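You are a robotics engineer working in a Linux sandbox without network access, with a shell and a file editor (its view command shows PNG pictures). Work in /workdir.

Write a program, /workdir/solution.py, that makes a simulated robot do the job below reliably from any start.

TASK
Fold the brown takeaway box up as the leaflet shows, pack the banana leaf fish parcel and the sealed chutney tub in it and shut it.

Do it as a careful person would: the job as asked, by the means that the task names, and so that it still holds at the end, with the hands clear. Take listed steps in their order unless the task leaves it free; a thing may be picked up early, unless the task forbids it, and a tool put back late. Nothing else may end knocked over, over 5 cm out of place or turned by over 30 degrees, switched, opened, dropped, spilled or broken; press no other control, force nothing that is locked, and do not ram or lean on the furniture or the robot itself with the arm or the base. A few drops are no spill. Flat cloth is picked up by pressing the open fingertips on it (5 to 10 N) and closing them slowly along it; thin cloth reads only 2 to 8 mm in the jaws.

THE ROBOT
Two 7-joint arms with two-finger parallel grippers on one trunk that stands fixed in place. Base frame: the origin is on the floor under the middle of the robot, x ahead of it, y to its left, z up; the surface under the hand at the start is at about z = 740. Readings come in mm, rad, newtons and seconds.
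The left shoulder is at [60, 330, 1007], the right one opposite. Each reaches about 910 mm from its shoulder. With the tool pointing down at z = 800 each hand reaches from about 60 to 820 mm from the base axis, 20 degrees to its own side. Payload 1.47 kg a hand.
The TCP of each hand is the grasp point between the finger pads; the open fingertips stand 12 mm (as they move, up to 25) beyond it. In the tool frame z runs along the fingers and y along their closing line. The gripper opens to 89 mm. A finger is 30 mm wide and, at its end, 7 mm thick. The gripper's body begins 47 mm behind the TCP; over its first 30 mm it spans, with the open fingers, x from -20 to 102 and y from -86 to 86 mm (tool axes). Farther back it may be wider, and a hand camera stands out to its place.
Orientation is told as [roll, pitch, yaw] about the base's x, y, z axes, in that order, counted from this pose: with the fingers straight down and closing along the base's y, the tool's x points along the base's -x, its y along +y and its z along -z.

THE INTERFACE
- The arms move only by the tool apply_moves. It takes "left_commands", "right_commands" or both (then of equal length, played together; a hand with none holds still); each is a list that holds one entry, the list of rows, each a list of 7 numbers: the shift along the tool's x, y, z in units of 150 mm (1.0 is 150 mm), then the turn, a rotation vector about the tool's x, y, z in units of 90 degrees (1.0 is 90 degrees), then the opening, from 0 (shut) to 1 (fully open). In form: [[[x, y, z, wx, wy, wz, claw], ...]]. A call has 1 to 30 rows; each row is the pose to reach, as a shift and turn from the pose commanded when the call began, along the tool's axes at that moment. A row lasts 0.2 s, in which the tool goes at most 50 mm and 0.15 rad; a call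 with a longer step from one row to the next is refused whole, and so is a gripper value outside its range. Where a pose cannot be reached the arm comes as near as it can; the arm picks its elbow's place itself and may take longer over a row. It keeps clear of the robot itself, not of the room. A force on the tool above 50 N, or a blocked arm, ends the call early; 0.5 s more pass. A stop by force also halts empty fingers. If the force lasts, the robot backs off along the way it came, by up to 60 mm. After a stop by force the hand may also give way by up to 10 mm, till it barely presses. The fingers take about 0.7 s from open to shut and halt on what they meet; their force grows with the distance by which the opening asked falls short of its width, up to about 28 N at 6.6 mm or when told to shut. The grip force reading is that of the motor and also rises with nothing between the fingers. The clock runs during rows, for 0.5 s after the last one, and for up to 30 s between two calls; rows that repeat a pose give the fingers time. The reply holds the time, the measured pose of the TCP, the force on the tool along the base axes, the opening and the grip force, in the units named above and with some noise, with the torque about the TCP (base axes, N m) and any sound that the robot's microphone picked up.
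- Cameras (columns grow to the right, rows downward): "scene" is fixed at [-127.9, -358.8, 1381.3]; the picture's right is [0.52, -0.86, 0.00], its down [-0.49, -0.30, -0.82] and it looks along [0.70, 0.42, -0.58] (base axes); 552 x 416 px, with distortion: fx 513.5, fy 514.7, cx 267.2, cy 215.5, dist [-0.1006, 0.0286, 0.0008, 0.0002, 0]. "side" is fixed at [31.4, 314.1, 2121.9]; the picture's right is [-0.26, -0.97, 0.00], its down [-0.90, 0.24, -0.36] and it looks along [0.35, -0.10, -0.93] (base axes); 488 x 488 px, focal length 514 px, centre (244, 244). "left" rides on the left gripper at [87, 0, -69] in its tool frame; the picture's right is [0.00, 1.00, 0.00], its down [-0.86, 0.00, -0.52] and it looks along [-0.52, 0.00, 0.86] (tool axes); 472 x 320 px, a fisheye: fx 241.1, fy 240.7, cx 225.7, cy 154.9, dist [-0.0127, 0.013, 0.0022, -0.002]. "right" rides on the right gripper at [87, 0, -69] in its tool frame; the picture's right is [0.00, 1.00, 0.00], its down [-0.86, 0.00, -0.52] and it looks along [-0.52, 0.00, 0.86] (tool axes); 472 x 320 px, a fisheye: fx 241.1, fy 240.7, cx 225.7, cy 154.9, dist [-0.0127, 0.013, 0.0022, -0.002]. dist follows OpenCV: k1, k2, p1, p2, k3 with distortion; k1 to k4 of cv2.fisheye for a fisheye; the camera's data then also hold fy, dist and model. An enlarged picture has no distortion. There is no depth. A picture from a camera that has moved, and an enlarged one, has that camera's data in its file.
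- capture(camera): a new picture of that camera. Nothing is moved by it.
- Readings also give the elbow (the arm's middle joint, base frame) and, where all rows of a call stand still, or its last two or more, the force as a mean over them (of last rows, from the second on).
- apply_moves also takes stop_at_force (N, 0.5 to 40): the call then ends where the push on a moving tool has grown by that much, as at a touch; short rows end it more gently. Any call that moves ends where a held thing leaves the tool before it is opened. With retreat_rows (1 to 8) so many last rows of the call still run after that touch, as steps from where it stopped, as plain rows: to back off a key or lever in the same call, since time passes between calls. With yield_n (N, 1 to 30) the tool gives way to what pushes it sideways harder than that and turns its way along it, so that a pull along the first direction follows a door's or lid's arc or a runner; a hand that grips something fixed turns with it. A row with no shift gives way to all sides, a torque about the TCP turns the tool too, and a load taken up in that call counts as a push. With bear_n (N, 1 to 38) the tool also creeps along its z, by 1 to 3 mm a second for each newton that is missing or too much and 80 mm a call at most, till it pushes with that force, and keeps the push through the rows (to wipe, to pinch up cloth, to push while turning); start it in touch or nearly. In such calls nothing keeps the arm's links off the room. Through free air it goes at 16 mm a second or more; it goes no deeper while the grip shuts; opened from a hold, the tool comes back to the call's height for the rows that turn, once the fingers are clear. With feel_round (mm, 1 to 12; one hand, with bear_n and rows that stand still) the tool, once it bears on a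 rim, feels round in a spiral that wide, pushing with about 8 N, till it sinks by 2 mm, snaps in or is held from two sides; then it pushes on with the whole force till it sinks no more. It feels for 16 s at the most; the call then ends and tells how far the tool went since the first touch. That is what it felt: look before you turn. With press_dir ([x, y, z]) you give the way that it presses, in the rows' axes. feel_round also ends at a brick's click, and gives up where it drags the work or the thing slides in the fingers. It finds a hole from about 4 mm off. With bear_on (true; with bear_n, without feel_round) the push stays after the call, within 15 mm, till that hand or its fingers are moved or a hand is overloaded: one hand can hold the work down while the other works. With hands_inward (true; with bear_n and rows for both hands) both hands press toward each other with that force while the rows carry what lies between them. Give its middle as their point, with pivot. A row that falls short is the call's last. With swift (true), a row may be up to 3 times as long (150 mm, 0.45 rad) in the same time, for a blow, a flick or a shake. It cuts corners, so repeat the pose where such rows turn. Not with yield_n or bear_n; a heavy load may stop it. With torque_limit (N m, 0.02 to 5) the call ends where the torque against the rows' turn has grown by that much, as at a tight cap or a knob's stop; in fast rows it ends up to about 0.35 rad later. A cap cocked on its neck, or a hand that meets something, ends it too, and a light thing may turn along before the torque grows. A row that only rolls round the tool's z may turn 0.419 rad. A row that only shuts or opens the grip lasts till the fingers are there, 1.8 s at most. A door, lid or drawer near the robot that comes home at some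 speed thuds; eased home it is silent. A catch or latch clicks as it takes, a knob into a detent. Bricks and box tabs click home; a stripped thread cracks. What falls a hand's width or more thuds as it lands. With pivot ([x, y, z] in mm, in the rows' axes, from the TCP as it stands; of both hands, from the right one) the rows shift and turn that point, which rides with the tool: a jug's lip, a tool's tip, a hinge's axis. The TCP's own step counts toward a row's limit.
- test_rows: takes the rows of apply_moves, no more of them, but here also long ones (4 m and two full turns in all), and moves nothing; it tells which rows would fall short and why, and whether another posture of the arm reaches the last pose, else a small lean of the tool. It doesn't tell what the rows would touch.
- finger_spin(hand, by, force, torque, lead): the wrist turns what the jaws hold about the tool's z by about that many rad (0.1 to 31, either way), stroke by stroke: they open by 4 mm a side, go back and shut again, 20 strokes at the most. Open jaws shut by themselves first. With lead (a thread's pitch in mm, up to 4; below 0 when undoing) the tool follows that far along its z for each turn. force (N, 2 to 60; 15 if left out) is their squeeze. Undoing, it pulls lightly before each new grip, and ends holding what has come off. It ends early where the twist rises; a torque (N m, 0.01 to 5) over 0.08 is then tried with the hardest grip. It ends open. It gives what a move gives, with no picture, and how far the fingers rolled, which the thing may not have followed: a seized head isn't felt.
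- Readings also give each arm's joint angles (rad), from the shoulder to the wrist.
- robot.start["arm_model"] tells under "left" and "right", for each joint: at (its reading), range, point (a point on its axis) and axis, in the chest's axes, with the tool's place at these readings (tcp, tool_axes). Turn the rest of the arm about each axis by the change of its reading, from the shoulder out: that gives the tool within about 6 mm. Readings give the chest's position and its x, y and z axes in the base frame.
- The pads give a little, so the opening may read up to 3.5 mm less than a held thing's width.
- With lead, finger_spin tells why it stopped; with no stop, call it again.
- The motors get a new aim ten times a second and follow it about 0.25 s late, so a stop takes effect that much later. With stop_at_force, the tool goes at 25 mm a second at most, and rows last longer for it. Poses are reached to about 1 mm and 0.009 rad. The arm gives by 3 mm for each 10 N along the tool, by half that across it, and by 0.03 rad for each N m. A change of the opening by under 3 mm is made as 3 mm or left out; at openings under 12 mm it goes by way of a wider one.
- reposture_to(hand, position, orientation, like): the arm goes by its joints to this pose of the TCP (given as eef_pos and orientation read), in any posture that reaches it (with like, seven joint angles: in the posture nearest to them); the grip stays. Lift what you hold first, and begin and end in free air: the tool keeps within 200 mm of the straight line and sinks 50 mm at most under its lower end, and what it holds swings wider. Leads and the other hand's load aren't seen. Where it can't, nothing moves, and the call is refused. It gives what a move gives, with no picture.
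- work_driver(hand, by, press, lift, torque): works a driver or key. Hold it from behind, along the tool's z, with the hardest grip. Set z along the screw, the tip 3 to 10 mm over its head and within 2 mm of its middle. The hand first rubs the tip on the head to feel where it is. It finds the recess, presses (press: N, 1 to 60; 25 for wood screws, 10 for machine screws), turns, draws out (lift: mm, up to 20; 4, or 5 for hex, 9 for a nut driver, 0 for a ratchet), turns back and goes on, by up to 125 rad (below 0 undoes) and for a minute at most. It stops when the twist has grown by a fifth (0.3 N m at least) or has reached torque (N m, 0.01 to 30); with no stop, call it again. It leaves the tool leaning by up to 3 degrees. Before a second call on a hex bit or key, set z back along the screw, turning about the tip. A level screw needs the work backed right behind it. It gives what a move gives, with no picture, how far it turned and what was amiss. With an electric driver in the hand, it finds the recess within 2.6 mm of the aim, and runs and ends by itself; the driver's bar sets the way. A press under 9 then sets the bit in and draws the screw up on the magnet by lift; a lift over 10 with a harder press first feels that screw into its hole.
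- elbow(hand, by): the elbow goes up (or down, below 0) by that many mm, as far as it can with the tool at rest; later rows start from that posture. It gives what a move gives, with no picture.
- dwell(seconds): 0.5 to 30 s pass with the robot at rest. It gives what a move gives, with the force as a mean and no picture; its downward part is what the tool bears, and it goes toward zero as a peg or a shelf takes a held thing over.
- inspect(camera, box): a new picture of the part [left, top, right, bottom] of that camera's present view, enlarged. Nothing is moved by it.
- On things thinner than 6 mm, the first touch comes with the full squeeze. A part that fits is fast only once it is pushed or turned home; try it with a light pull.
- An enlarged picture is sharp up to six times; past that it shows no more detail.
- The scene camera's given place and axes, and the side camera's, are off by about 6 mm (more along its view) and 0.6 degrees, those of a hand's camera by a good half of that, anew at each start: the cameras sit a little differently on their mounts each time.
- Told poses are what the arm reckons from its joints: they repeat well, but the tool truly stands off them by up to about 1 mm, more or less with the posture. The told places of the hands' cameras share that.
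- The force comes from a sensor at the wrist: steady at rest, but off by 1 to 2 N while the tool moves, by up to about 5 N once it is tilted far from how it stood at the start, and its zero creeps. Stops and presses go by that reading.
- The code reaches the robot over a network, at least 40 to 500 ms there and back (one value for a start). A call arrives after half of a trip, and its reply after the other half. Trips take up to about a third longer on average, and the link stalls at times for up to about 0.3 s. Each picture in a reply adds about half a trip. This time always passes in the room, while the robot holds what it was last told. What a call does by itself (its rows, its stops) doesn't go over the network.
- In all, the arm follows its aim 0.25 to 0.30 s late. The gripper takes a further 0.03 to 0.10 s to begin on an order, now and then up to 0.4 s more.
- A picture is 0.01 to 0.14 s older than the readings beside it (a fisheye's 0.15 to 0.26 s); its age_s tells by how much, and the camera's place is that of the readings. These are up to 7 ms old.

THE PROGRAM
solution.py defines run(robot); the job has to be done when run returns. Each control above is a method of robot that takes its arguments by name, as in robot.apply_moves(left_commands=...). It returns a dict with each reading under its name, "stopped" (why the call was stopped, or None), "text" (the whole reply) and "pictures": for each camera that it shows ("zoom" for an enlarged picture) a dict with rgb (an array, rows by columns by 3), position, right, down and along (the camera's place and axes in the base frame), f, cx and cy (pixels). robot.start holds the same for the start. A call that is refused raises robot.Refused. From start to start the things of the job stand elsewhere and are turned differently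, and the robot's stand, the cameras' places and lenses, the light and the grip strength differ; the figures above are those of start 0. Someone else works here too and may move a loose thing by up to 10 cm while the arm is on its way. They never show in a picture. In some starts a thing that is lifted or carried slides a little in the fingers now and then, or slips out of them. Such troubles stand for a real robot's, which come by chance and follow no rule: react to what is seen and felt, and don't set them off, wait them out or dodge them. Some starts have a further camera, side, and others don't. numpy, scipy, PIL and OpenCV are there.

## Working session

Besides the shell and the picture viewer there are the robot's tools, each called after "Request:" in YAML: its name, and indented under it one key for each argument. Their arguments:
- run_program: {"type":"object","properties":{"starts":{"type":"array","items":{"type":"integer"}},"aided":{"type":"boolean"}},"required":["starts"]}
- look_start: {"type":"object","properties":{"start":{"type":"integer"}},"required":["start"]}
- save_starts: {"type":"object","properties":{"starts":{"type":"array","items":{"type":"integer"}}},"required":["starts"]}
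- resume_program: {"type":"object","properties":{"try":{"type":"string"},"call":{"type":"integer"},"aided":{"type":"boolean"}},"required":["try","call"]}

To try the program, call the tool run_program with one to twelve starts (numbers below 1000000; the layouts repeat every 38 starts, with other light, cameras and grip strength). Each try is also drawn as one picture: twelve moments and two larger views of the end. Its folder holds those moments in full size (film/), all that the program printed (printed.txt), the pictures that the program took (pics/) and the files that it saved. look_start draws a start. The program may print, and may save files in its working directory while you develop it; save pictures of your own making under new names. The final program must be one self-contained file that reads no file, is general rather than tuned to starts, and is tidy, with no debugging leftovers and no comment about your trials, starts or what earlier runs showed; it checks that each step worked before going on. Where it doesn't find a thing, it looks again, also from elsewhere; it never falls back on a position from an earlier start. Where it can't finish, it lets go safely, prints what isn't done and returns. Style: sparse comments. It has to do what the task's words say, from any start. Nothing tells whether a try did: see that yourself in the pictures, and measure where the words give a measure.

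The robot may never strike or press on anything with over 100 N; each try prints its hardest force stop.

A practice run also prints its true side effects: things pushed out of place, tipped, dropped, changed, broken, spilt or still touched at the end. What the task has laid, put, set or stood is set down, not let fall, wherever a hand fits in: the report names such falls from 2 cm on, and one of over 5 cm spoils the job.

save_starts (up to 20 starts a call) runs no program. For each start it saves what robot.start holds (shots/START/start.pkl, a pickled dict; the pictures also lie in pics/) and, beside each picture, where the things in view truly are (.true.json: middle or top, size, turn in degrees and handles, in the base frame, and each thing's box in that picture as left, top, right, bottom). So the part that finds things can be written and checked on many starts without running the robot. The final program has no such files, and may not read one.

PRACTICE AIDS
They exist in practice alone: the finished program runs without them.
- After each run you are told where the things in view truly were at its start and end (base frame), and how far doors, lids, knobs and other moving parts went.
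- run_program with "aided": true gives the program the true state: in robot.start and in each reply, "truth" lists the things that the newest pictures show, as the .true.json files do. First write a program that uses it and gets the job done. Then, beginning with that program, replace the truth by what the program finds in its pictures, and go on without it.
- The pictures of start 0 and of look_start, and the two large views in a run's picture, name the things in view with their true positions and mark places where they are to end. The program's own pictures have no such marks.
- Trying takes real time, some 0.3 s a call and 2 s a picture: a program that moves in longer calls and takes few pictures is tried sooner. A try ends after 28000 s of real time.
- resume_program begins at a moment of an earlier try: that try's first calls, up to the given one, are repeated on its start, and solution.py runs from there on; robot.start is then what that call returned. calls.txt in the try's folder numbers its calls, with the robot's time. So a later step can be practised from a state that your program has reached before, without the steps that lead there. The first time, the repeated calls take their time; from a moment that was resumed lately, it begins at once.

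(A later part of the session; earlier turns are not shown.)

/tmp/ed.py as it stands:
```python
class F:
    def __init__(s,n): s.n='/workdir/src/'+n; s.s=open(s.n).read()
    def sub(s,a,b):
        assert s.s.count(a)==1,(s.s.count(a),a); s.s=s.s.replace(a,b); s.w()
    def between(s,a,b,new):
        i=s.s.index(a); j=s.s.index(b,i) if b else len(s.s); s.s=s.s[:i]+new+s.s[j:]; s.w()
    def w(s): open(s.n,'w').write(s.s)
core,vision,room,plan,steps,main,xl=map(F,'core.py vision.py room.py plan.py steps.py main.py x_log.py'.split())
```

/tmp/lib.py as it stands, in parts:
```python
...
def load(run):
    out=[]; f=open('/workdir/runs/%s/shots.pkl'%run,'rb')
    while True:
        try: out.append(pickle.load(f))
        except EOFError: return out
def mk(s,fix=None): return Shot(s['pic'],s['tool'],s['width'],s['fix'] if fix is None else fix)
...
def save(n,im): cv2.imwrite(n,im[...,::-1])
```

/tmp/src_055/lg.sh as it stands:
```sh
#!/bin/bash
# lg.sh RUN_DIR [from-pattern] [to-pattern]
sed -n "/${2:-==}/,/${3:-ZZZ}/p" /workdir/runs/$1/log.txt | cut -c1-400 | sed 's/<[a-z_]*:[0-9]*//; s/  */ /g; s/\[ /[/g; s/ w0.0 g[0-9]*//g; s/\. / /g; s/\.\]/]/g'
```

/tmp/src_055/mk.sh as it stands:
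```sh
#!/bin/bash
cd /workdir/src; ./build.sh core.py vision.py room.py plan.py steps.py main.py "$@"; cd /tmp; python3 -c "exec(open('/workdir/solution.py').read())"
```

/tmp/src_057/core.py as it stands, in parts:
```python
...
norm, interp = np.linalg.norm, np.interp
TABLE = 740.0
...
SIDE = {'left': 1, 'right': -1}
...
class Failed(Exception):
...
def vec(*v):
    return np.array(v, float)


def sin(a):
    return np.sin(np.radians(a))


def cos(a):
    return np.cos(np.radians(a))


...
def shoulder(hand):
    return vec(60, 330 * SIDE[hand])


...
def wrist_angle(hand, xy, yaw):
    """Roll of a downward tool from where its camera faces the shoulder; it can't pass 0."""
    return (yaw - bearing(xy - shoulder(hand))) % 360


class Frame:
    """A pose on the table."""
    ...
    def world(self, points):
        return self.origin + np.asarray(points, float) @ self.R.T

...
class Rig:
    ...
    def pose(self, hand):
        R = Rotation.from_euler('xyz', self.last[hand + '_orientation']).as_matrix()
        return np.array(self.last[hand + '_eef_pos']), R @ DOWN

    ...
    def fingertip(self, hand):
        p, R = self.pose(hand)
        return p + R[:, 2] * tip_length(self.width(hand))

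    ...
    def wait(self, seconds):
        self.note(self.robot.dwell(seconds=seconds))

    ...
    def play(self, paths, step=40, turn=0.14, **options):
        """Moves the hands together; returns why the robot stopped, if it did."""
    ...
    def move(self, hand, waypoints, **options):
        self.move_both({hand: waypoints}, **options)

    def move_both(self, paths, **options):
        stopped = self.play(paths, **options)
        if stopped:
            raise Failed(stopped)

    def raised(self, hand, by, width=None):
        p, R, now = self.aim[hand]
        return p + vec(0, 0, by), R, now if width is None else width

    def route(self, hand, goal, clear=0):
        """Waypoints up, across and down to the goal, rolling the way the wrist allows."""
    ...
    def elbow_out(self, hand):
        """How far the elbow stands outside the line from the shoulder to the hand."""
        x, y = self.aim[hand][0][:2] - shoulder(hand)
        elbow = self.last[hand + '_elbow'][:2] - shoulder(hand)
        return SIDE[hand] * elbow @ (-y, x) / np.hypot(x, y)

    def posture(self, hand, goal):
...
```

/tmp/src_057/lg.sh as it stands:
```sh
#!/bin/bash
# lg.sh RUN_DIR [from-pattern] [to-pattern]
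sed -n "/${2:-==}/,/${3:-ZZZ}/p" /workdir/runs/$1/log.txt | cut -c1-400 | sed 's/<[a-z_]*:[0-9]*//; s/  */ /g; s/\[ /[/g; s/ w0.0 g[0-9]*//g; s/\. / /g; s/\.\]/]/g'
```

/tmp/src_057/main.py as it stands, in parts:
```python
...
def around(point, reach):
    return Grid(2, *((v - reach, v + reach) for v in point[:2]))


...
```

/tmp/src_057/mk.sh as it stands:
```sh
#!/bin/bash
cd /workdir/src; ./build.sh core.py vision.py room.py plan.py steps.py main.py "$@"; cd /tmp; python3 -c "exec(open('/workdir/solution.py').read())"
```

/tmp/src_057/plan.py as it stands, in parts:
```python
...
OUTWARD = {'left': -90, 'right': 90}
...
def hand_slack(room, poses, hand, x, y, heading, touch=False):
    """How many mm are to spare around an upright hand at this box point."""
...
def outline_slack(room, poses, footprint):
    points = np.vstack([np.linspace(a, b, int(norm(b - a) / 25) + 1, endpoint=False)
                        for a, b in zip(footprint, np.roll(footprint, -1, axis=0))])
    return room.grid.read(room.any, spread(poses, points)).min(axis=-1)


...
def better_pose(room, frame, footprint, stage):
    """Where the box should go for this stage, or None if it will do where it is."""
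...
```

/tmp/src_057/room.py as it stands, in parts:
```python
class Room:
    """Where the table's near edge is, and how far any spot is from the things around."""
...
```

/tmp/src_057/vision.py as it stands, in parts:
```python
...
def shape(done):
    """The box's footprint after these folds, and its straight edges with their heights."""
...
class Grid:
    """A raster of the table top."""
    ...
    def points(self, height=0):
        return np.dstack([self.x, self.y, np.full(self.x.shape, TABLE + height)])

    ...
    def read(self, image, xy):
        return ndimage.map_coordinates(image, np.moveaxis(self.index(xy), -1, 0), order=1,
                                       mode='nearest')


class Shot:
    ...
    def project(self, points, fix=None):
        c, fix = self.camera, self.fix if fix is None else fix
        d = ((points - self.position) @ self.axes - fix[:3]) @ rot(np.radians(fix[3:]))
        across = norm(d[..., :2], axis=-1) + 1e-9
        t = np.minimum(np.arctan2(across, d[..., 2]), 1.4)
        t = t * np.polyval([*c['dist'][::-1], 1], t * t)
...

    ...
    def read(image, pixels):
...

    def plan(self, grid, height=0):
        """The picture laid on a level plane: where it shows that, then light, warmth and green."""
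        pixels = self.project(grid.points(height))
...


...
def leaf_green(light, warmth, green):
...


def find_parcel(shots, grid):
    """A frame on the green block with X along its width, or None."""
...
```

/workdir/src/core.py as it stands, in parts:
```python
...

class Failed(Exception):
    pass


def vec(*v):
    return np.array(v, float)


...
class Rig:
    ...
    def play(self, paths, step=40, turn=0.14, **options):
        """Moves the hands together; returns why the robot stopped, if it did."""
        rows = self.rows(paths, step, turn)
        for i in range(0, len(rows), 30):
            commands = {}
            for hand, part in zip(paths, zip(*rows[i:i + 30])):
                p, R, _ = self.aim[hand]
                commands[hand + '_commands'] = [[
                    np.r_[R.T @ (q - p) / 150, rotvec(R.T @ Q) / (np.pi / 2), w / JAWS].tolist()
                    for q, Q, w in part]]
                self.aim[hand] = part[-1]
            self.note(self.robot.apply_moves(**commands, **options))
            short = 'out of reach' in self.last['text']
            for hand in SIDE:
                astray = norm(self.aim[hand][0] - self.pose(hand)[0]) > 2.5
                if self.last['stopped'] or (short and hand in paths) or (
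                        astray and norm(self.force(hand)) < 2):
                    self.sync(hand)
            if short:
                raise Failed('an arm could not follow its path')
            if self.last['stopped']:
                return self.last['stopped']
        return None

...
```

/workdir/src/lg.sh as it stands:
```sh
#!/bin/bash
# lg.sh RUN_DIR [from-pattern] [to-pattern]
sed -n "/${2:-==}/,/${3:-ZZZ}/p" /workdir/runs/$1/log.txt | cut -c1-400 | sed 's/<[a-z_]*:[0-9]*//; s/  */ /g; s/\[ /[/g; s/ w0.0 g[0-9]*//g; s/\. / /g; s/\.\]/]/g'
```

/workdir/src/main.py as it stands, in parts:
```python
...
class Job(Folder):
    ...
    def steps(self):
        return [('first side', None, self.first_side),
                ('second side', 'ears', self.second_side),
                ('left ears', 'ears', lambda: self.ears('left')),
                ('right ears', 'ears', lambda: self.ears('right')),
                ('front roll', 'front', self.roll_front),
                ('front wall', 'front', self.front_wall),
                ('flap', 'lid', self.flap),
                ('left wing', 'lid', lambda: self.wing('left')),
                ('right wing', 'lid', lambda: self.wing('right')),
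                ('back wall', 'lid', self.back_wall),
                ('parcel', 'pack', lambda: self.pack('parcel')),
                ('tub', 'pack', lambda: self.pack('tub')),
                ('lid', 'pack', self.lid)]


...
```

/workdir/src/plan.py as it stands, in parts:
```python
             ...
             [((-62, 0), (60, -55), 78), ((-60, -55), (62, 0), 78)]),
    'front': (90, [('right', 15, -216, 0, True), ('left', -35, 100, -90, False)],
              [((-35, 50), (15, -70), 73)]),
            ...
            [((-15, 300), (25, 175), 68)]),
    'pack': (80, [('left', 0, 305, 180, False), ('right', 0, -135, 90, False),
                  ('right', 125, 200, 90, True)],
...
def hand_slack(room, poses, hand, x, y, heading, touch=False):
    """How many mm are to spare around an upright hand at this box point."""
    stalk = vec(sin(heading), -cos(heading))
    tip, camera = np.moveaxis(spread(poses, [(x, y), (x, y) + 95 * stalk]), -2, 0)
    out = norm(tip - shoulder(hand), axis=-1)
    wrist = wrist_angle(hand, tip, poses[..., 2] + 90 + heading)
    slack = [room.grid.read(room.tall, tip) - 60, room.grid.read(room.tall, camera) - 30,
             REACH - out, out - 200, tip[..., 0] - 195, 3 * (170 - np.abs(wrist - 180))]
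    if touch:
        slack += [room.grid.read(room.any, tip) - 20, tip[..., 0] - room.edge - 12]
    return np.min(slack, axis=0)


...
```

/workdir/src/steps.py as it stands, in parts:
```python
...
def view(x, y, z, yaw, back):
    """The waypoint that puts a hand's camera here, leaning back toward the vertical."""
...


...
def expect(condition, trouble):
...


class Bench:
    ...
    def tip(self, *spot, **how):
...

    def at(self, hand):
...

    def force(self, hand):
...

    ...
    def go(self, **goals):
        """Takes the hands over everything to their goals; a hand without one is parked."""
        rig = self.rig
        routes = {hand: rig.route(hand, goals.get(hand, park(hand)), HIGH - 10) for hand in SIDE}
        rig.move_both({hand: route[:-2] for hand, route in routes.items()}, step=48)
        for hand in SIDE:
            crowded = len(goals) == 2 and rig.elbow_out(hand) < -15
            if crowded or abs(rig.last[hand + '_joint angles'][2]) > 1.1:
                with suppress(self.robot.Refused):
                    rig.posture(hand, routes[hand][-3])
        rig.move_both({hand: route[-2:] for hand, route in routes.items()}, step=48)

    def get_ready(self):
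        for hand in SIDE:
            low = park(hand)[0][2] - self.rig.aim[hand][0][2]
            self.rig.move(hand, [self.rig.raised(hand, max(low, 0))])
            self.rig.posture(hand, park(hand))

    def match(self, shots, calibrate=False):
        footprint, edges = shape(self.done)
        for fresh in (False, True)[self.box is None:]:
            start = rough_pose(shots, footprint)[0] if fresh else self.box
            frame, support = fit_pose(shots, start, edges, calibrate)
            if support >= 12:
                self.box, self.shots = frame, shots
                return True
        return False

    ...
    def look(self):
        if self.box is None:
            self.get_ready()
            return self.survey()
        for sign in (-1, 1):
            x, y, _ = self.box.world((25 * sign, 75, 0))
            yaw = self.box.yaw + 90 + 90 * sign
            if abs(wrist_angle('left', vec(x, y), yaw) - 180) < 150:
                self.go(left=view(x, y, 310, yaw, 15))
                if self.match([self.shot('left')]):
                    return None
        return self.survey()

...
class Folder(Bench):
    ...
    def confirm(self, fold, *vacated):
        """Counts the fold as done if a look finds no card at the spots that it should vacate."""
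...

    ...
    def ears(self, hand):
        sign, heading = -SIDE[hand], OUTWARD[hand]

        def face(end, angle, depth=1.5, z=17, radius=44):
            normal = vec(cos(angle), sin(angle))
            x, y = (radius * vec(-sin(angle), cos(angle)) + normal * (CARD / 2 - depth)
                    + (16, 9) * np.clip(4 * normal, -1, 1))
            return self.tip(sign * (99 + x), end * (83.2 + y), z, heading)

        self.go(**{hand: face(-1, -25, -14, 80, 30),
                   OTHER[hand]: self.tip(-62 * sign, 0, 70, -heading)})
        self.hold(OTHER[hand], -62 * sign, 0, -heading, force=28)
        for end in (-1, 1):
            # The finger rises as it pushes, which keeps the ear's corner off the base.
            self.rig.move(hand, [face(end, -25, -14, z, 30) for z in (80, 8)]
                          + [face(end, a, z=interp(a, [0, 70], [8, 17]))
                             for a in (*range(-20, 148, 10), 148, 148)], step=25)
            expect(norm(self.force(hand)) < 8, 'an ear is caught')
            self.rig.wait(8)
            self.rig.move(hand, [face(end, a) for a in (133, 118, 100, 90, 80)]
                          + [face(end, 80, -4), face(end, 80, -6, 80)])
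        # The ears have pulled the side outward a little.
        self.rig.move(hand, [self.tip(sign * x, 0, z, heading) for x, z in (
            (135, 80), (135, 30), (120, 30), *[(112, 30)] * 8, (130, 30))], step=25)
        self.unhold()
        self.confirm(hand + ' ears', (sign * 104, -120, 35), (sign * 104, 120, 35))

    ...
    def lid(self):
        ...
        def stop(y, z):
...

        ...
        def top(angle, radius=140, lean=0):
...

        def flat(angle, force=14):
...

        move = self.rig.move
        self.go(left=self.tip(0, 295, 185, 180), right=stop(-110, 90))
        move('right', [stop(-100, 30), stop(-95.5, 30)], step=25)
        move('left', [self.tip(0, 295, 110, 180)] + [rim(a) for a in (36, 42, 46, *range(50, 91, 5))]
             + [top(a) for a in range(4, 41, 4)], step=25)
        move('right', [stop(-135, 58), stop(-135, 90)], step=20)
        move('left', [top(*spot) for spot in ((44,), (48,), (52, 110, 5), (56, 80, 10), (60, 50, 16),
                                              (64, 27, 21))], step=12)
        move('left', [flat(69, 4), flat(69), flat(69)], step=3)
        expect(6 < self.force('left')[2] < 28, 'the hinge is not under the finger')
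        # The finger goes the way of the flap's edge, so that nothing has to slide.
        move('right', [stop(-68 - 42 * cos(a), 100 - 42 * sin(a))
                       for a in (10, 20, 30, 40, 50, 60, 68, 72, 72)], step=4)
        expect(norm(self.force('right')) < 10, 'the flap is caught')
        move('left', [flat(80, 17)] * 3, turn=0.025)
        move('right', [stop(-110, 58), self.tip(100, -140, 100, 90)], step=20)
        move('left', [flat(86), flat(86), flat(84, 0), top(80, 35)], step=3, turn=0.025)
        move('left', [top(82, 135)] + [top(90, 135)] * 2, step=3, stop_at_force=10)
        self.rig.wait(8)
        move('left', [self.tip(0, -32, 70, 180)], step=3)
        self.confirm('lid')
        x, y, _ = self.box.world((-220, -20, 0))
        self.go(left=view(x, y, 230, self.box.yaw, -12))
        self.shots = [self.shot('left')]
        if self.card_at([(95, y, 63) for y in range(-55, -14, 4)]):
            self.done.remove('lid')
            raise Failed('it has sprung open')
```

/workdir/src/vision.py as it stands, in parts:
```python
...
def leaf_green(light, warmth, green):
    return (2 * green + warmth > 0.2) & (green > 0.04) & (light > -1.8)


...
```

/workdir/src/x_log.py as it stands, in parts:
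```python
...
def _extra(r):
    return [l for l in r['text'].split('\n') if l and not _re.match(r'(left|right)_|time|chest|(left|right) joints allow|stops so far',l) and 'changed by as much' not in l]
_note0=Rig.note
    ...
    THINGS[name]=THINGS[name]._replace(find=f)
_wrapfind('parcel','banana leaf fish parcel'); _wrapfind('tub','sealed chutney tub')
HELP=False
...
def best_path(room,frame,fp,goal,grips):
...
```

```bash
cd /workdir; sed -i "s/|stops so far'/|stops so far|head pan'/" src/x_log.py; src/lg.sh 058_start39 '== second side' '== front roll' | grep -E 'fit|FAILED|ears:92[47]|==' | cut -c1-200; for s in 38 40 41 42 43 44 60; do echo $s; src/lg.sh 058_start$s | grep -E 'ears:92[47]' | cut -c6-120 | tail -3; done; for s in 39 40 44; do echo "#### $s"; src/lg.sh 058_start$s | grep -B1 '== lid' | head -1;  src/lg.sh 058_start$s '== lid' ZZZ | sed -n '/FAILED/,$p' | cut -c1-180|grep -v back_off; done
```

```text
== second side t=100.6
 fit #6 [477.1 178.9 -88.7] sup 48 moved [-0.3 -1 -0.1] err [2.1 1.9 0.2] LBE=-10 LFE=-10 LS=85 RBE=-11 RFE=-11 RS=86 
== left ears t=152.2
 182 ears:924 L[-69 -107.1 80.8] F[-0.2 0 -0.4] R[61.4 -1.8 2.5] F[0.1 -0.6 29.1] 
 202 ears:924 L[-68.8 107 81 ] F[0.3 -0.1 -0.3] R[61.4 -1.8 2.5] F[-0.1 -0.5 29.1] 
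 207 ears:927 L[-129.8 -0.1 30.5] F[0.1 0.1 -0.2] R[61.4 -1.8 2.5] F[0.2 -0.5 29.2] 
 fit #7 [476.5 178.6 -88.7] sup 55 moved [-0.6 -0.2 0 ] err [2.5 1.6 0.2] LBE=86 LFE=88 LS=86 RBE=-11 RFE=-11 RS=86 
== right ears t=219.5
 252 ears:924 L[-61.9 -0.3 2.8] F[-0.7 1.1 27.5] R[68.2 -108.3 80.7] F[0.2 -0.1 0 ] 
 273 ears:924 L[-60.3 -0.4 2.5] F[3.4 0.8 27 ] R[67.6 105.8 78.7] F[-0.1 -0.2 0.2] 
 276 ears:927 L[-60.4 -0.4 2.9] F[0.3 -1.5 3.1] R[115 -0.3 51.6] F[1.5 -1.2 3.6] 
 FAILED stopped in row 11 (right hand): the force on the tool passed its limit at 50 N (the readings are from after the stop); the commanded pose is now the measured one
 fit #8 [475.2 176.8 -89.7] sup 53 moved [-1.3 -1.8 -1 ] err [2.2 1.8 0.3] LBE=86 LFE=87 LS=86 RBE=78 RFE=84 RS=86 
 321 ears:924 L[-61.7 0.7 2.7] F[-0.3 -1.3 30.6] R[68.6 -108.2 80.1] F[-0.2 -0.1 0.2] 
 343 ears:924 L[-61.6 0.9 2.7] F[-0.2 -1.3 30.4] R[68.1 106.1 79.3] F[-0.1 0 0.3] 
 348 ears:927 L[-61.7 0.9 2.7] F[-0.3 -1.1 30.1] R[130 -0.5 29.9] F[-0 -0.2 -0.2] 
 fit #9 [475.6 176.7 -89.7] sup 54 moved [0.3 -0.2 -0.1] err [1.6 1.7 0.3] LBE=86 LFE=87 LS=86 RBE=78 RFE=85 RS=86 
== front roll t=357.8
38
ears:924 L[-60.8 0.6 2.4] F[-0.3 0.1 28 ] R[68.4 -106.6 80.1] F[-0.1 0.1 0.1] 
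ears:924 L[-60.8 0.6 2.4] F[-0.2 0.1 28.3] R[69.2 107.9 78.7] F[0.4 -0.1 -0.4] 
ears:927 L[-60.9 0.6 2.4] F[-0.2 -0.3 28.2] R[130.1 -0 29.9] F[0.1 0.1 -0.1] 
40
ears:924 L[-62.4 0.7 2.7] F[-0.4 0.1 28.1] R[68.1 -107.6 80.1] F[0.4 0.4 -0.2] 
ears:924 L[-62.3 0.7 2.7] F[-0.6 -0 28.8] R[67.2 106.1 79.6] F[0.3 0.3 -0.2] 
ears:927 L[-62.4 0.7 2.7] F[-0.9 -0.4 29.3] R[129.2 -1.5 30.4] F[0 -0.1 -0.4] 
41
ears:924 L[-62.4 0.8 2.5] F[0.1 -1.1 27.9] R[68.2 -108.1 80 ] F[-0.4 0.7 -0.6] 
ears:924 L[-62.3 0.8 2.5] F[0.1 -1 27.9] R[68.3 106.7 80.4] F[-0.3 1 -0.5] 
ears:927 L[-62.4 0.8 2.5] F[-0.2 -1.3 28.2] R[130.1 -1 29.6] F[-0.3 0.6 -0.1] 
42
ears:924 L[-61.7 1.8 2.4] F[-0.9 -2.4 30.4] R[66.4 -107.3 80.6] F[0.3 -0.1 0.1] 
ears:924 L[-61.6 1.9 2.4] F[-0.9 -2 30.5] R[66.9 107.2 80.6] F[0.2 -0 0.1] 
ears:927 L[-61.7 2 2.4] F[-0.8 -1.5 29.8] R[128.7 -0.6 30.4] F[-0.2 0.3 0.1] 
43
ears:924 L[-61.1 -1 2.6] F[-0.5 0.2 27.7] R[69.1 -107.7 79.5] F[-0.4 -0 -0.1] 
ears:924 L[-61 -1.1 2.7] F[-0.4 0.1 28.5] R[68.4 106.6 79.2] F[-0.3 0.1 0.3] 
ears:927 L[-61 -1.1 2.7] F[-0.2 -0 29 ] R[131.1 0.2 30.7] F[-0.2 0.2 0.5] 
44
ears:924 L[-61.2 -0.2 2.5] F[-0.1 -0.2 28.2] R[67.5 -108.1 80.2] F[-0 0.1 0.3] 
ears:924 L[-61.2 -0.2 2.5] F[0.3 0.1 28.3] R[67.2 106.6 80.1] F[-0.1 -0.4 0.3] 
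ears:927 L[-61.3 -0.2 2.5] F[-0.3 0.1 28.3] R[129.2 -0.5 30.6] F[-0.1 -0.1 0 ] 
60
ears:924 L[-63.4 -0.2 2.8] F[-0.4 0.1 28.8] R[68.7 -107.2 80.4] F[-0.1 -0.1 0.1] 
ears:924 L[-63.3 -0.2 2.8] F[-0.2 0.2 28.2] R[67.5 106.8 80.9] F[-0.1 -0.1 0.5] 
ears:927 L[-63.3 -0.2 2.8] F[-0 0.3 28.4] R[130.1 0.1 30.6] F[-0.2 -0 0.4] 
#### 39
 find tub #32 1 [356.8 13.9 0 ] err (array([-1.2, 0.9]), -82) [358.0, 13.0, 759.0]
 FAILED stopped in row 7 (left hand): the force on the tool changed by as much as was asked; the commanded pose now lies on the row's line, as far along as the tool got
 1023 posture left el 62(1.2,2.7) 77(-0.2,1.4) -> el -4(0.1,2.4) 77(-0.2,1.4)
 1025 look:772 el -4(0.1,2.5) 77(-0.2,1.4)
 fit #33 [374.6 58.8 -90.1] sup 14 moved [23.8 -1.1 -4.2] err [84.6 2.8 -1.2] BW=86 IW=93 L=79 LBE=89 LF=89 LLW=89 LS=89 RBE=89 RLW=91 RS=89 WT=86 
 1033 posture right el 12(0.2,0.5) -112(1.0,2.5) -> el 13(0.2,0.5) -1(0.0,2.9)
 1035 lid:1063 L[-0.5 294.9 185.2] F[-0.3 0.3 -0.6] R[-0.4 -110 90.9] F[-0.3 -0.2 -0.4] el 13(0.2,0.5) -4(0.1,3.1)
 !! ['right hand out of reach, approached as far as the arm can: row 1 (row 1: joint 7 at its end (1 is at the shoulder); short by 20.0 mm and 0.0 rad)'] [0.333, 0.766, 0.155, 0.99
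 1036 lid:1064 R[-0.4 -109.9 91 ] F[-0.3 -0.1 -0.7] 
 FAILED an arm could not follow its path
#### 40
 find tub #28 1 [409.4 14 0 ] err (array([-0.6, -1 ]), -58) [410.0, 15.0, 759.0]
 FAILED stopped in row 7 (left hand): the force on the tool changed by as much as was asked; the commanded pose now lies on the row's line, as far along as the tool got
 879 look:772 el 67(0.9,2.7) 200(-0.5,1.8)
 fit #29 [425 58.4 -88 ] sup 16 moved [25.5 -1.6 -5.8] err [84 5.4 -2.5] BW=86 IW=93 L=79 LBE=89 LF=89 LLW=90 LS=89 RBE=89 RFE=89 RLW=91 RS=89 WT=86 
 carry [400 60 -82] ('left', 0, -83, -90) edge 298 outline 90 hand 73
 884 arrange:834 L[0.2 -82.6 79.9] F[-4.1 -4 15 ] w42.0 g4 R[473.6 -162.7 298.9] F[0.2 0.4 0.3] el -42(1.3,2.2) 200(-0.5,1.8)
 !! ['stopped in row 3 (left hand): the force on the tool passed its limit at 50 N (the readings are from after the stop); the commanded pose is now the measured one']
 885 pinch:813 L[4.8 -79 70.7] F[0.5 0.9 1.4] w47.2 g0 
 FAILED stopped in row 3 (left hand): the force on the tool passed its limit at 50 N (the readings are from after the stop); the commanded pose is now the measured one
 895 look:772 el 74(1.0,2.6) 200(-0.5,1.8)
 fit #30 [447.9 54.1 -89.5] sup 10 moved [23 -4.3 -1.5] err [123.9 2.1 -1.2] BW=86 IW=88 L=79 LBE=89 LF=89 LLW=90 LS=89 RBE=89 RFE=89 RLW=91 RS=89 WT=90 
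 fit #30 [349.1 51 96.2] sup 8 moved [9.1 -3 -15.8] err [25.1 -1 184.5] BW=86 IW=88 L=79 LBE=89 LF=89 LLW=90 LS=89 RBE=89 RFE=89 RLW=91 RS=89 WT=90 
 905 posture left el 232(1.9,-0.4) 200(-0.5,1.8) -> el 3(0.1,-1.2) 200(-0.5,1.8)
 906 look:772 el 6(0.1,-1.3) 200(-0.5,1.8)
 fit #31 [403.1 53.4 -87.7] sup 13 moved [-21.9 -5 0.2] err [79.1 1.4 0.5] BW=86 IW=88 L=79 LBE=89 LF=89 LFE=89 LLW=90 LS=89 RBE=89 RLW=91 RS=89 WT=90 
 carry [400 60 -82] ('left', 0, -83, -90) edge 298 outline 101 hand 73
 914 arrange:834 L[1.5 -83.9 81.3] F[-1.1 -2.9 12.2] w41.6 g3 R[467.9 -142.2 300.1] F[0.7 0.1 0.3] el -16(0.6,2.4) 200(-0.5,1.8)
 !! ['stopped in row 3 (left hand): the force on the tool passed its limit at 50 N (the readings are from after the stop); the commanded pose is now the measured one']
 916 pinch:813 L[6.7 -69.2 55.9] F[-4.6 -1.6 12.6] w52.0 g13 
 FAILED stopped in row 3 (left hand): the force on the tool passed its limit at 50 N (the readings are from after the stop); the commanded pose is now the measured one
#### 44
 find tub #28 1 [356.1 -15.4 0 ] err (array([0.1, -1.4]), 37) [356.0, -14.0, 759.0]
 FAILED stopped in row 7 (left hand): the force on the tool changed by as much as was asked; the commanded pose now lies on the row's line, as far along as the tool got
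 847 look:772 el 53(0.9,2.6) 114(-0.3,1.5)
 fit #29 [345.3 26.5 -94.1] sup 3 moved [-4.8 -4.1 -4.3] err [55.3 -2.5 -1.8] BW=86 FW=89 IW=92 L=79 LBE=89 LF=89 LLW=89 LS=89 RBE=89 RFE=89 RS=89 WT=86 
 fit #29 [204 -106 -16] sup 0 moved [0 0 0] err [-86 -135 76.3] BW=86 FW=89 IW=92 L=79 LBE=89 LF=89 LLW=89 LS=89 RBE=89 RFE=89 RS=89 WT=86 
 854 look:772 el -32(0.6,-1.3) 114(-0.3,1.5)
 fit #30 [372.8 25.2 -91.9] sup 12 moved [22.8 -5.4 -2 ] err [82.8 -3.8 0.4] BW=86 IW=92 L=79 LBE=89 LF=89 LFE=89 LLW=89 LS=89 RBE=89 RLW=92 RS=89 WT=86 
 862 posture right el 26(0.4,0.6) -94(0.7,2.6) -> el 25(0.4,0.6) -0(0.1,2.9)
 864 lid:1063 L[0.6 293.5 185.9] F[0.4 -0.1 0.9] R[0.9 -109.5 89.9] F[-0.1 -0 0.1] el 27(0.4,0.6) -9(0.3,3.1)
 !! ['stopped in row 2 (right hand): the force on the tool passed its limit at 63 N (the readings are from after the stop); the commanded pose is now the measured one']
 866 lid:1064 R[-8.6 -100.1 82.1] F[0.6 0 4.3] 
 FAILED stopped in row 2 (right hand): the force on the tool passed its limit at 63 N (the readings are from after the stop); the commanded pose is now the measured one
 !! ['left hand out of reach, approached as far as the arm can: row 7 (row 7: the arm is stretched; short by 12.0 mm and 0.0 rad)'] [0.4, 1.04, 0.38, 0.394, -0.328, 1.726, 0.508] [
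 874 look:772 el 7(0.3,2.5) 98(-0.3,1.5)
 fit #31 [371.1 25.5 -94.4] sup 12 moved [-1.8 0.3 -2.5] err [83.1 -4.5 -1.5] BW=86 IW=87 L=79 LBE=89 LF=89 LLW=89 LS=89 RBE=89 RFE=89 RLW=92 RS=89 WT=91 
 carry [360 20 -90] ('left', 0, -83, -90) edge 246 outline 83 hand 75
 878 arrange:834 L[1.2 -83.2 80.2] F[-2.9 -1.8 12.6] w40.8 g2 R[451.9 -55.8 300 ] F[0.2 0.2 0.2] el -13(0.4,2.4) 98(-0.3,1.4)
 !! ['stopped in row 3 (left hand): the force on the tool passed its limit at 50 N (the readings are from after the stop); the commanded pose is now the measured one']
 879 pinch:813 L[8.8 -69.4 54.3] F[-3.7 -1.7 13.8] w51.2 g14 
 FAILED stopped in row 3 (left hand): the force on the tool passed its limit at 50 N (the readings are from after the stop); the commanded pose is now the measured one
```

```bash
cd /workdir; cat > /tmp/v.py <<'EOF'
exec(open('/tmp/lib.py').read())
S=load('058_start43')
ims=[]
for i in (22,26):
    s=S[i]; sh=mk(s); g=around((517,-146),100)
    seen,*c=sh.plan(g,28); m=leaf_green(*c)
    pix=sh.project(g.points(28)); rgb=np.dstack([sh.read(s['pic']['rgb'][...,k],pix) for k in range(3)]).astype(np.uint8)
    mm=np.dstack([m*255,seen*255,m*255]).astype(np.uint8)
    ims.append(np.hstack([s['pic']['rgb'],cv2.resize(rgb,(320,320)),cv2.resize(mm,(320,320),interpolation=0)]))
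    print([np.median(k[40:60,40:60]) for k in c])
save('/tmp/a.png',np.vstack(ims))
EOF
python3 /tmp/v.py
```

```text
[np.float32(-1.9358342), np.float32(0.53519976), np.float32(0.23461662)]
[np.float32(-1.9044344), np.float32(0.4625935), np.float32(0.2506065)]
```

View /tmp/a.png

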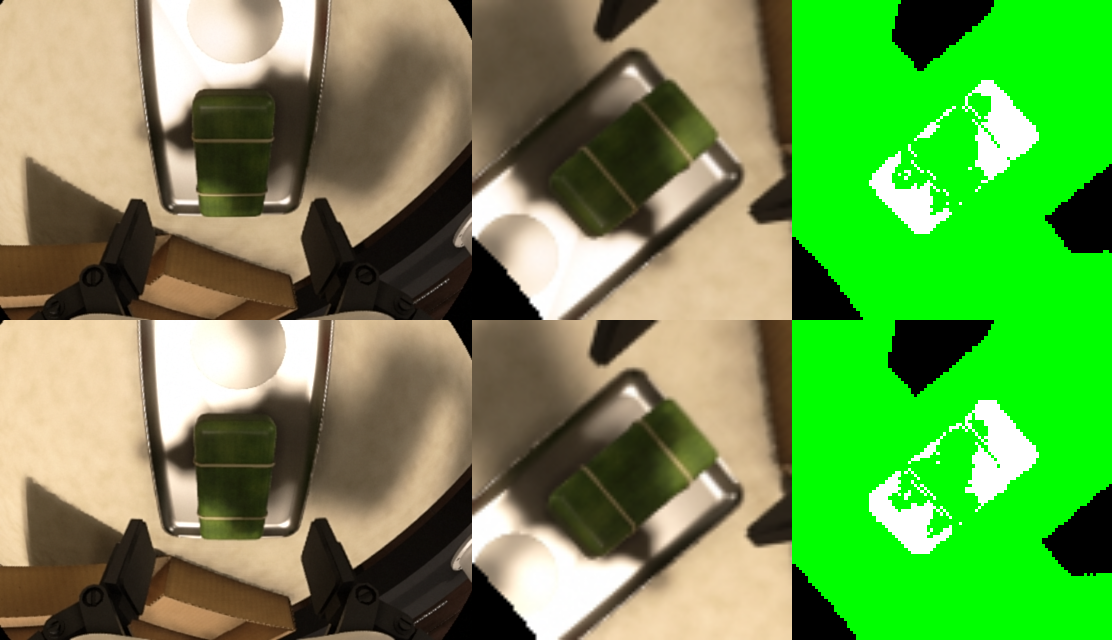

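```bash
cd /workdir; cat runs/05[5-8]_*/log.txt | grep ' fit ' | sed 's/.*sup \([0-9]*\).*err \(\[[^]]*\]\|None\).*/\1 \2/' | sort -n | awk '{if ($1<31) print}' | tr -s ' ' | head -50; cat runs/05[5-8]_*/log.txt | grep -c ' fit '
cat > /tmp/v.py <<'EOF'
exec(open('/tmp/lib.py').read())
import glob
def lg2(light, warmth, green):
    return (2 * green + warmth > 0.2) & (green > 0.04) & (light > -1.8 - 4*green.clip(0,0.25))
lg1=leaf_green
for run in sorted(glob.glob('/workdir/runs/05[678]_*')):
    run=run.split('/')[-1]; S=load(run); t=None; o=[]
    for i,s in enumerate(S):
        t=s['T'].get('banana leaf fish parcel')
        if s['hand']!='right' or not t: continue
        sh=mk(s); g=Grid(2,(200,850),(-620,320)); r=[]
        for f in (lg1,lg2):
            leaf_green=f; p=find_parcel([sh],g); r.append(p and round(float(norm(p.pose[:2]-t['centre'][:2]))))
        o.append('%s/%s'%tuple(r))
    print(run,' '.join(o).replace('None','-'))
EOF
python3 /tmp/v.py
```

```text
0 [ -86. -135. 76.3]
2 [ 1.5 5.9 -5.7]
3 [55.3 -2.5 -1.8]
8 [ 25.1 -1. 184.5]
10 [123.9 2.1 -1.2]
12 [82.8 -3.8 0.4]
12 [83.1 -4.5 -1.5]
13 [79.1 1.4 0.5]
14 [-1.8 1.3 -2.9]
14 [84.6 2.8 -1.2]
15 [ 0.3 1.4 -2.9]
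16 [84. 5.4 -2.5]
26 [ 0.6 -1.6 -0.1]
26 [-0.1 0.3 -0.3]
28 [-0.4 0.8 -0.3]
226
056_start1 6/6 10/10 14/14 8/8 -/- 6/6 10/10 14/14 -/- 8/8
056_start10 7/7 7/7 5/5 3/3 -/- 6/6 7/7 5/5 4/4 3/3
056_start11 7/7 4/4 6/6 4/4 -/- 9/9 5/5 5/5 -/- -/-
056_start2 3/3 8/8 3/3 4/4 9/- 4/4 8/8 2/2 6/6 -/-
056_start3 4/4 6/6 3/3 1/1 2/12 3/3 5/5 3/3 2/2 2/2
056_start5 4/4 4/4 6/6 5/5 8/- 4/4 5/5 6/6 5/6 -/-
056_start7 5/5 8/8 5/5 4/4 -/- 5/5 8/8 6/6 6/6 -/-
056_start8 5/5 3/3 5/5 2/2 -/- 4/4 4/4 4/4 3/3 25/25
057_start0 4/4 7/8 9/9 4/6 9/8 7/7 7/7 -/-
057_start15 5/5 4/4 5/5 5/5 5/5 4/4 4/4 -/-
057_start22 
057_start9 1/1 2/2 3/3 0/0 5/5 5/5 3/3 -/-
058_start38 4/4 4/4 4/4 4/4 3/3 9/9 6/6 -/-
058_start39 -/- 1/1 3/3 -/1 4/5 4/4 3/3 1/1 3/3 5/5 9/9 -/-
058_start40 1/1 6/6 2/2 2/2 5/5 8/8 2/2 -/-
058_start41 
058_start42 
058_start43 6/6 4/4 4/4 -/3 8/8 4/4 3/3 -/3 1/1 4/4 5/5 -/2 6/6 3/3 4/4 -/2 8/8 4/4 3/4 -/3 1/1 5/5 5/5 -/3 5/5 3/3 4/4 -/3 8/8 4/4 3/3 -/3 1/1 4/4 5/5 -/3
058_start44 4/4 7/7 6/6 2/2 6/6 11/11 33/33 -/-
058_start60 
```

```bash
cd /workdir; cat > /tmp/v.py <<'EOF'
exec(open('/tmp/lib.py').read())
import glob
V=[leaf_green,
 lambda l,w,g:(2*g+w>0.2)&(g>np.interp(l,[-2.8,-1.8,-1.5],[0.3,0.12,0.04])),
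 lambda l,w,g:(2*g+w>0.2)&(g>0.04)&((l>-1.8)|(2*g+w>0.6)),
 lambda l,w,g:(2*g+w>np.interp(l,[-2.6,-1.5],[0.9,0.2]))&(g>0.04)]
E=[]
for run in sorted(glob.glob('/workdir/runs/05[678]_*')):
    run=run.split('/')[-1]; S=load(run); t=None
    for i,s in enumerate(S):
        t=s['T'].get('banana leaf fish parcel')
        if not t or (s['hand']=='left' and 'back wall' not in s['done']) or 'lid' in s['done']: continue
        sh=mk(s); g=Grid(2,(200,850),(-620,320)); r=[]
        for f in V:
            leaf_green=f; p=find_parcel([sh],g); r.append(round(float(norm(p.pose[:2]-t['centre'][:2]))) if p else 99)
        E.append(r)
        if max(r)-min(r)>3 and 'start43' not in run: print(run,i,s['hand'],r)
E=np.array(E); print(len(E),(E<=10).sum(0),((E>10)&(E<99)).sum(0))
EOF
python3 /tmp/v.py
```

```text
056_start2 4 right [9, 13, 99, 99]
056_start3 4 right [2, 4, 99, 99]
056_start5 4 right [8, 99, 99, 99]
058_start39 18 left [4, 4, 99, 4]
058_start39 22 right [99, 1, 1, 1]
220 [165 168 171 172] [7 8 7 7]
```

```bash
cd /workdir; cat > /tmp/v2.py <<'EOF'
exec(open('/tmp/lib.py').read())
f=lambda l,w,g:(2*g+w>np.interp(l,[-2.6,-1.5],[0.9,0.2]))&(g>0.04)
ims=[]
for run,i in (('056_start2',4),('056_start5',4),('058_start44',None)):
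    S=load(run)
    if i is None: i=[k for k,s in enumerate(S) if s['hand']=='right' and 'banana leaf fish parcel' in s['T']][6]
    s=S[i]; sh=mk(s); t=s['T']['banana leaf fish parcel']
    m=f(sh.light,sh.warmth,sh.green)&sh.clear; m0=leaf_green(sh.light,sh.warmth,sh.green)&sh.clear
    ims.append(np.hstack([s['pic']['rgb'],np.dstack([m*255,m0*255,sh.clear*90]).astype(np.uint8)]))
save('/tmp/a.png',np.vstack(ims))
EOF
python3 /tmp/v2.py
```

```text
(no output)
```

View /tmp/a.png

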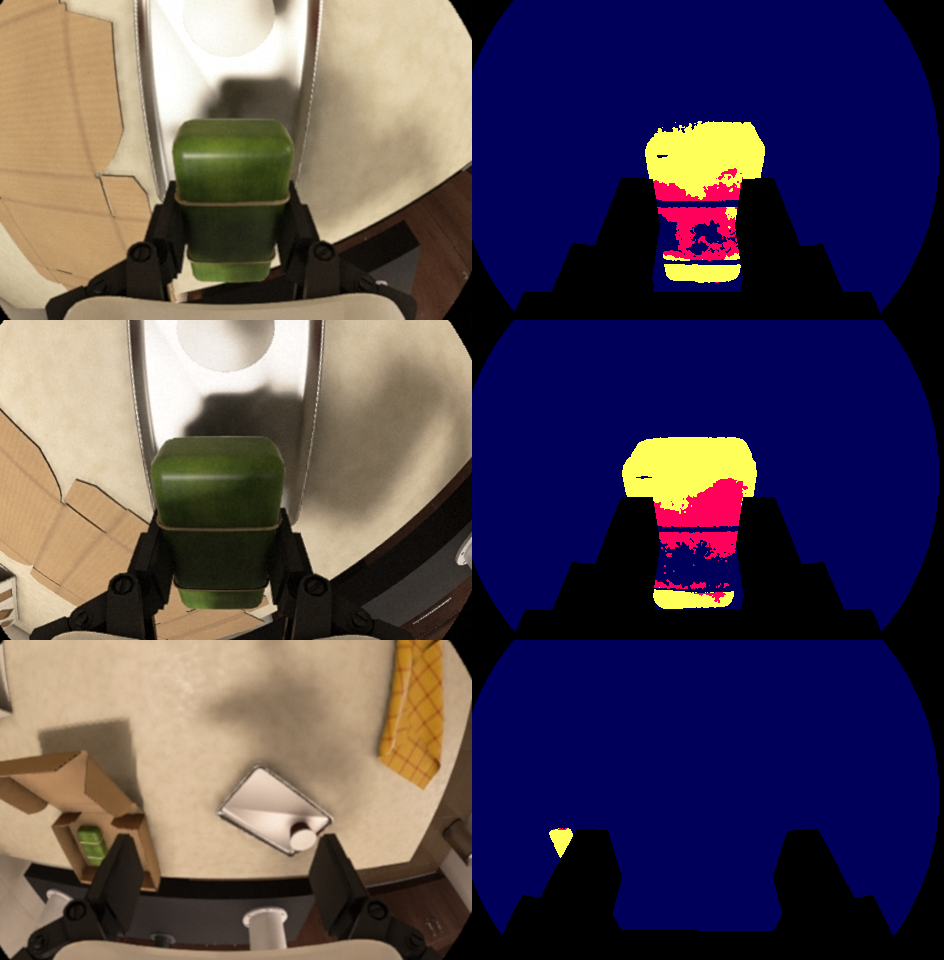

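```bash
cd /workdir; sed -i 's/^ lambda l,w,g:(2\*g+w>0.2)&(g>0.04)&((l>-1.8)|(2\*g+w>0.6)),/ lambda l,w,g:(2*g+w>np.interp(l,[-2.4,-1.4],[0.5,0.2]))\&(g>0.04),/' /tmp/v.py; python3 /tmp/v.py
cat > /tmp/e3.py <<'EOF'
exec(open('/tmp/ed.py').read())
vision.sub("    return (2 * green + warmth > 0.2) & (green > 0.04) & (light > -1.8)",
"    return (2 * green + warmth > interp(light, [-2.4, -1.4], [0.55, 0.2])) & (green > 0.04)")
core.sub('''class Failed(Exception):
    pass
''','''class Failed(Exception):
    pass


class OutOfReach(Failed):
    pass
''')
core.sub("raise Failed('an arm could not follow its path')","raise OutOfReach('an arm could not follow its path')")
steps.between("        rig.move_both({hand: route[:-2]","        rig.move_both({hand: route[-2:]",'''        try:
            rig.move_both({hand: route[:-2] for hand, route in routes.items()}, step=48)
        except OutOfReach:
            expect(min(rig.fingertip(hand)[2] for hand in SIDE) > TABLE + 150, 'an arm is stuck')
            for hand in SIDE:
                rig.posture(hand, routes[hand][-3])
        for hand in SIDE:
            out = rig.elbow_out(hand)
            if (len(goals) == 2 and out < -15 or hand in goals and out > 150
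                    or abs(rig.last[hand + '_joint angles'][2]) > 1.1):
                with suppress(self.robot.Refused):
                    rig.posture(hand, routes[hand][-3])
''')
steps.sub("if support >= 12:","if support >= 19:")
steps.sub('''            x, y, _ = self.box.world((25 * sign, 75, 0))
            yaw = self.box.yaw + 90 + 90 * sign
            if abs(wrist_angle('left', vec(x, y), yaw) - 180) < 150:
                self.go(left=view(x, y, 310, yaw, 15))
''','''            out = self.box.world((25 * sign, 75, 0))[:2] - shoulder('left')
            spot = shoulder('left') + out * min(1, 625 / norm(out))
            yaw = self.box.yaw + 90 + 90 * sign
            if abs(wrist_angle('left', spot, yaw) - 180) < 150:
                self.go(left=view(*spot, 310, yaw, 15))
''')
steps.sub('''        def face(end, angle, depth=1.5, z=17, radius=44):
            normal = vec(cos(angle), sin(angle))
''','''        def face(end, angle, depth=1.5, z=17):
            normal = vec(cos(angle), sin(angle))
            radius = interp(angle, [-25, -20, 50, 110], [30, 44, 44, 37])
''')
steps.sub("face(-1, -25, -14, 80, 30)","face(-1, -25, -14, 80)")
steps.sub("face(end, -25, -14, z, 30)","face(end, -25, -14, z)")
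steps.sub("(135, 80), (135, 30), (120, 30)","(142, 80), (142, 30), (120, 30)")
steps.between("        move('left', [flat(69, 4), flat(69), flat(69)], step=3)","        self.confirm('lid')",'''        for further in (0, 3, 6):
            move('left', [top(64, 27, 21), flat(69, 4), flat(69), flat(69)], step=3)
            expect(6 < self.force('left')[2] < 28, 'the hinge is not under the finger')
            # The finger goes the way of the flap's edge, so that nothing has to slide.
            move('right', [stop(-68 - 42 * cos(a), 100 - 42 * sin(a)) for a in range(10, 71, 10)]
                 + [stop(further - 77, 59)] * 2, step=4)
            expect(norm(self.force('right')) < 15, 'the flap is caught')
            move('left', [flat(79, 17)] * 3, turn=0.025)
            move('right', [stop(-110, 58), stop(-135, 90)], step=20)
            move('left', [flat(86), flat(86), flat(84, 0), top(70, 27, 6)], step=3, turn=0.025)
            move('left', [self.tip(0, y, 100, 180) for y in (70, -20)], step=20)
            caught = self.rig.play({'left': [self.tip(0, -20, 53, 180)] * 2}, 3, stop_at_force=9)
            if not caught or self.at('left')[2] < 58:
                break
            move('left', [self.tip(0, y, 100, 180) for y in (-20, 70)] + [top(55, 27, 21)], step=20)
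        else:
            raise Failed('the flap does not go in')
        self.rig.wait(8)
        move('left', [self.rig.raised('left', 15)], step=3)
''')
plan.sub("3 * (170 - np.abs(wrist - 180))","1.8 * (169 - np.abs(wrist - 180))")
plan.sub("""    'front': (90, [('right', 15, -216, 0, True), ('left', -35, 100, -90, False)],""",
"""    'front': (90, [('right', 15, -216, 0, True), ('right', 20, -200, 90, False),
                   ('left', -35, 100, -90, False)],""")
plan.sub("('right', 0, -135, 90, False)","('right', 0, -180, 90, False)")
main.sub("('lid', 'pack', self.lid)","('lid', None, self.lid)")
EOF
python3 /tmp/e3.py; src/mk.sh x_log.py; sed -n '/def lid/,$p' src/steps.py
```

```text
056_start2 4 right [9, 13, 99, 99]
056_start3 4 right [2, 4, 99, 99]
056_start5 4 right [8, 99, 99, 99]
058_start39 17 left [1, 1, 99, 1]
058_start39 18 left [4, 4, 99, 4]
058_start39 22 right [99, 1, 1, 1]
220 [165 168 170 172] [7 8 7 7]
    def lid(self):
        """The left hand swings the lid over and pins the box; the right one tucks the flap in."""
        def stop(y, z):
            return self.tip(0, y, z, 90, tilt=15)

        def rim(angle):
            return self.tip(0, 102.6 + 212 * cos(angle) + CARD / 2 * sin(angle),
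                            212 * sin(angle) - 18, 180)

        def top(angle, radius=140, lean=0):
            y = 86.6 - radius * sin(angle) + CARD / 2 * cos(angle)
            z = 50 + radius * cos(angle) + CARD / 2 * (1 + sin(angle))
            return self.tip(0, y + 16 * cos(lean), z - 16 * sin(lean), 180, tilt=-lean)

        def flat(angle, force=14):
            # Laid flat across the hinge, the fingertip both sets the lid's angle and pins the box.
            return self.pushing(top(angle, 27, 90 - angle), (0, 0, force), self.rig.give('left'))

        move = self.rig.move
        self.go(left=self.tip(0, 295, 185, 180), right=stop(-110, 90))
        move('right', [stop(-100, 30), stop(-95.5, 30)], step=25)
        move('left', [self.tip(0, 295, 110, 180)] + [rim(a) for a in (36, 42, 46, *range(50, 91, 5))]
             + [top(a) for a in range(4, 41, 4)], step=25)
        move('right', [stop(-135, 58), stop(-135, 90)], step=20)
        move('left', [top(*spot) for spot in ((44,), (48,), (52, 110, 5), (56, 80, 10), (60, 50, 16),
                                              (64, 27, 21))], step=12)
        for further in (0, 3, 6):
            move('left', [top(64, 27, 21), flat(69, 4), flat(69), flat(69)], step=3)
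            expect(6 < self.force('left')[2] < 28, 'the hinge is not under the finger')
            # The finger goes the way of the flap's edge, so that nothing has to slide.
            move('right', [stop(-68 - 42 * cos(a), 100 - 42 * sin(a)) for a in range(10, 71, 10)]
                 + [stop(further - 77, 59)] * 2, step=4)
            expect(norm(self.force('right')) < 15, 'the flap is caught')
            move('left', [flat(79, 17)] * 3, turn=0.025)
            move('right', [stop(-110, 58), stop(-135, 90)], step=20)
            move('left', [flat(86), flat(86), flat(84, 0), top(70, 27, 6)], step=3, turn=0.025)
            move('left', [self.tip(0, y, 100, 180) for y in (70, -20)], step=20)
            caught = self.rig.play({'left': [self.tip(0, -20, 53, 180)] * 2}, 3, stop_at_force=9)
            if not caught or self.at('left')[2] < 58:
                break
            move('left', [self.tip(0, y, 100, 180) for y in (-20, 70)] + [top(55, 27, 21)], step=20)
        else:
            raise Failed('the flap does not go in')
        self.rig.wait(8)
        move('left', [self.rig.raised('left', 15)], step=3)
        self.confirm('lid')
        x, y, _ = self.box.world((-220, -20, 0))
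        self.go(left=view(x, y, 230, self.box.yaw, -12))
        self.shots = [self.shot('left')]
        if self.card_at([(95, y, 63) for y in range(-55, -14, 4)]):
            self.done.remove('lid')
            raise Failed('it has sprung open')
```

```bash
cd /workdir; cat > /tmp/e4.py <<'EOF'
exec(open('/tmp/ed.py').read())
vision.sub("[-2.4, -1.4], [0.55, 0.2]","[-2.6, -1.5], [0.8, 0.2]")
steps.sub("[stop(-110, 58), stop(-135, 90)], step=20","[stop(-110, 58), self.tip(70, -140, 95, 90)], step=20")
EOF
python3 /tmp/e4.py; src/mk.sh x_log.py
cat > /tmp/v3.py <<'EOF'
exec(open('/tmp/lib.py').read())
import glob
# replay the planner on the saved rooms
for run in sorted(glob.glob('/workdir/runs/05[78]_*')):
    edge,a,t=pickle.load(open(run+'/room.pkl','rb')); room=Room.__new__(Room); room.grid=Grid(4); room.edge=edge; room.any=np.float32(a); room.tall=np.float32(t)
    f=open(run+'/states.pkl','rb'); box=Frame(*pickle.load(f)['box']); done={'left side'}; o=[]
    for stage,add in (('ears',['right side']),('front',['front roll','front wall']),('lid',['flap','left wing','right wing','back wall']),('pack',[])):
        fp=shape(done)[0]; g=better_pose(room,box,fp,stage)
        if g is not None:
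            grips=[(h,0,-83,OUTWARD[h]) for h in SIDE] if 'front wall' in done else [(h,99*s,0,hd) for h in SIDE for hd in (0,180) for n,s in (('right',1),('left',-1)) if n+' side' in done]
            gr,p=best_path(room,box,fp,g,grips); box=Frame(*g); o.append('%s %s %s%d/%d o%.0f h%.0f'%(stage,g.astype(int),gr[0][0],gr[1],gr[3],outline_slack(room,p,fp).min(),hand_slack(room,p,*gr).min()))
        done|=set(add)
    print(run[-11:],edge,' | '.join(o))
EOF
python3 /tmp/v3.py
```

```text
/057_start0 298 ears [430  90 -90] l-99/180 o15 h110 | front [550  80 -90] l-99/180 o43 h77 | lid [340  80 -78] l0/-90 o32 h25 | pack [400  60 -82] l0/-90 o66 h25
057_start15 298 ears [460  80 -90] l-99/0 o15 h17 | front [550  70 -90] l-99/180 o18 h109 | lid [340  80 -86] l0/-90 o18 h41 | pack [400  60 -82] l0/-90 o109 h41
057_start22 198 ears [420 210 -90] l-99/180 o10 h69 | front [450 140 -86] l-99/180 o23 h96 | lid [290 120 -82] l0/-90 o18 h13 | pack [390 140 -74] l0/-90 o18 h13
/057_start9 298 ears [510 150 -90] l-99/180 o18 h81 | front [550  80 -90] l-99/180 o33 h140 | lid [370 100 -78] l0/-90 o26 h36 | pack [400  80 -78] l0/-90 o65 h36
058_start38 298 ears [430  90 -90] l-99/180 o13 h112 | front [550  80 -90] l-99/180 o43 h79 | lid [340  80 -82] l0/-90 o45 h33 | pack [400  60 -82] l0/-90 o65 h33
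058_start39 198 front [480  80 -90] l-99/180 o32 h142 | lid [320  60 -90] l0/-90 o28 h40 | pack [400  60 -82] l0/-90 o18 h40
058_start40 298 ears [460  80 -90] l-99/180 o12 h168 | front [550  80 -90] l-99/180 o18 h87 | lid [340  80 -86] l0/-90 o15 h41 | pack [400  60 -82] l0/-90 o101 h41
058_start41 246 ears [420  70 -90] l-99/0 o42 h24 | front [500  80 -90] l-99/180 o92 h113 | lid [300  60 -90] l0/-90 o75 h22 | pack [400  60 -82] l0/-90 o76 h22
058_start42 246 ears [430 110 -90] l-99/180 o13 h127 | front [500  80 -90] l-99/180 o52 h104 | lid [320  60 -90] l0/-90 o54 h40 | pack [400  60 -82] l0/-90 o44 h40
058_start43 298 ears [450 110 -90] l-99/180 o17 h142 | front [550  80 -90] l-99/180 o45 h134 | lid [350  80 -86] l0/-90 o28 h43 | pack [400  60 -82] l0/-90 o39 h42
058_start44 246 ears [380 -10 -90] l-99/0 o15 h46 | front [500  40 -90] l-99/0 o22 h22 | lid [320  60 -90] l0/-90 o17 h40 | pack [390  50 -86] l0/-90 o30 h40
058_start60 198 ears [420 200 -90] l-99/180 o10 h71 | front [450 140 -86] l-99/180 o23 h100 | lid [290 120 -82] l0/-90 o18 h13 | pack [390 140 -74] l0/-90 o18 h13
```

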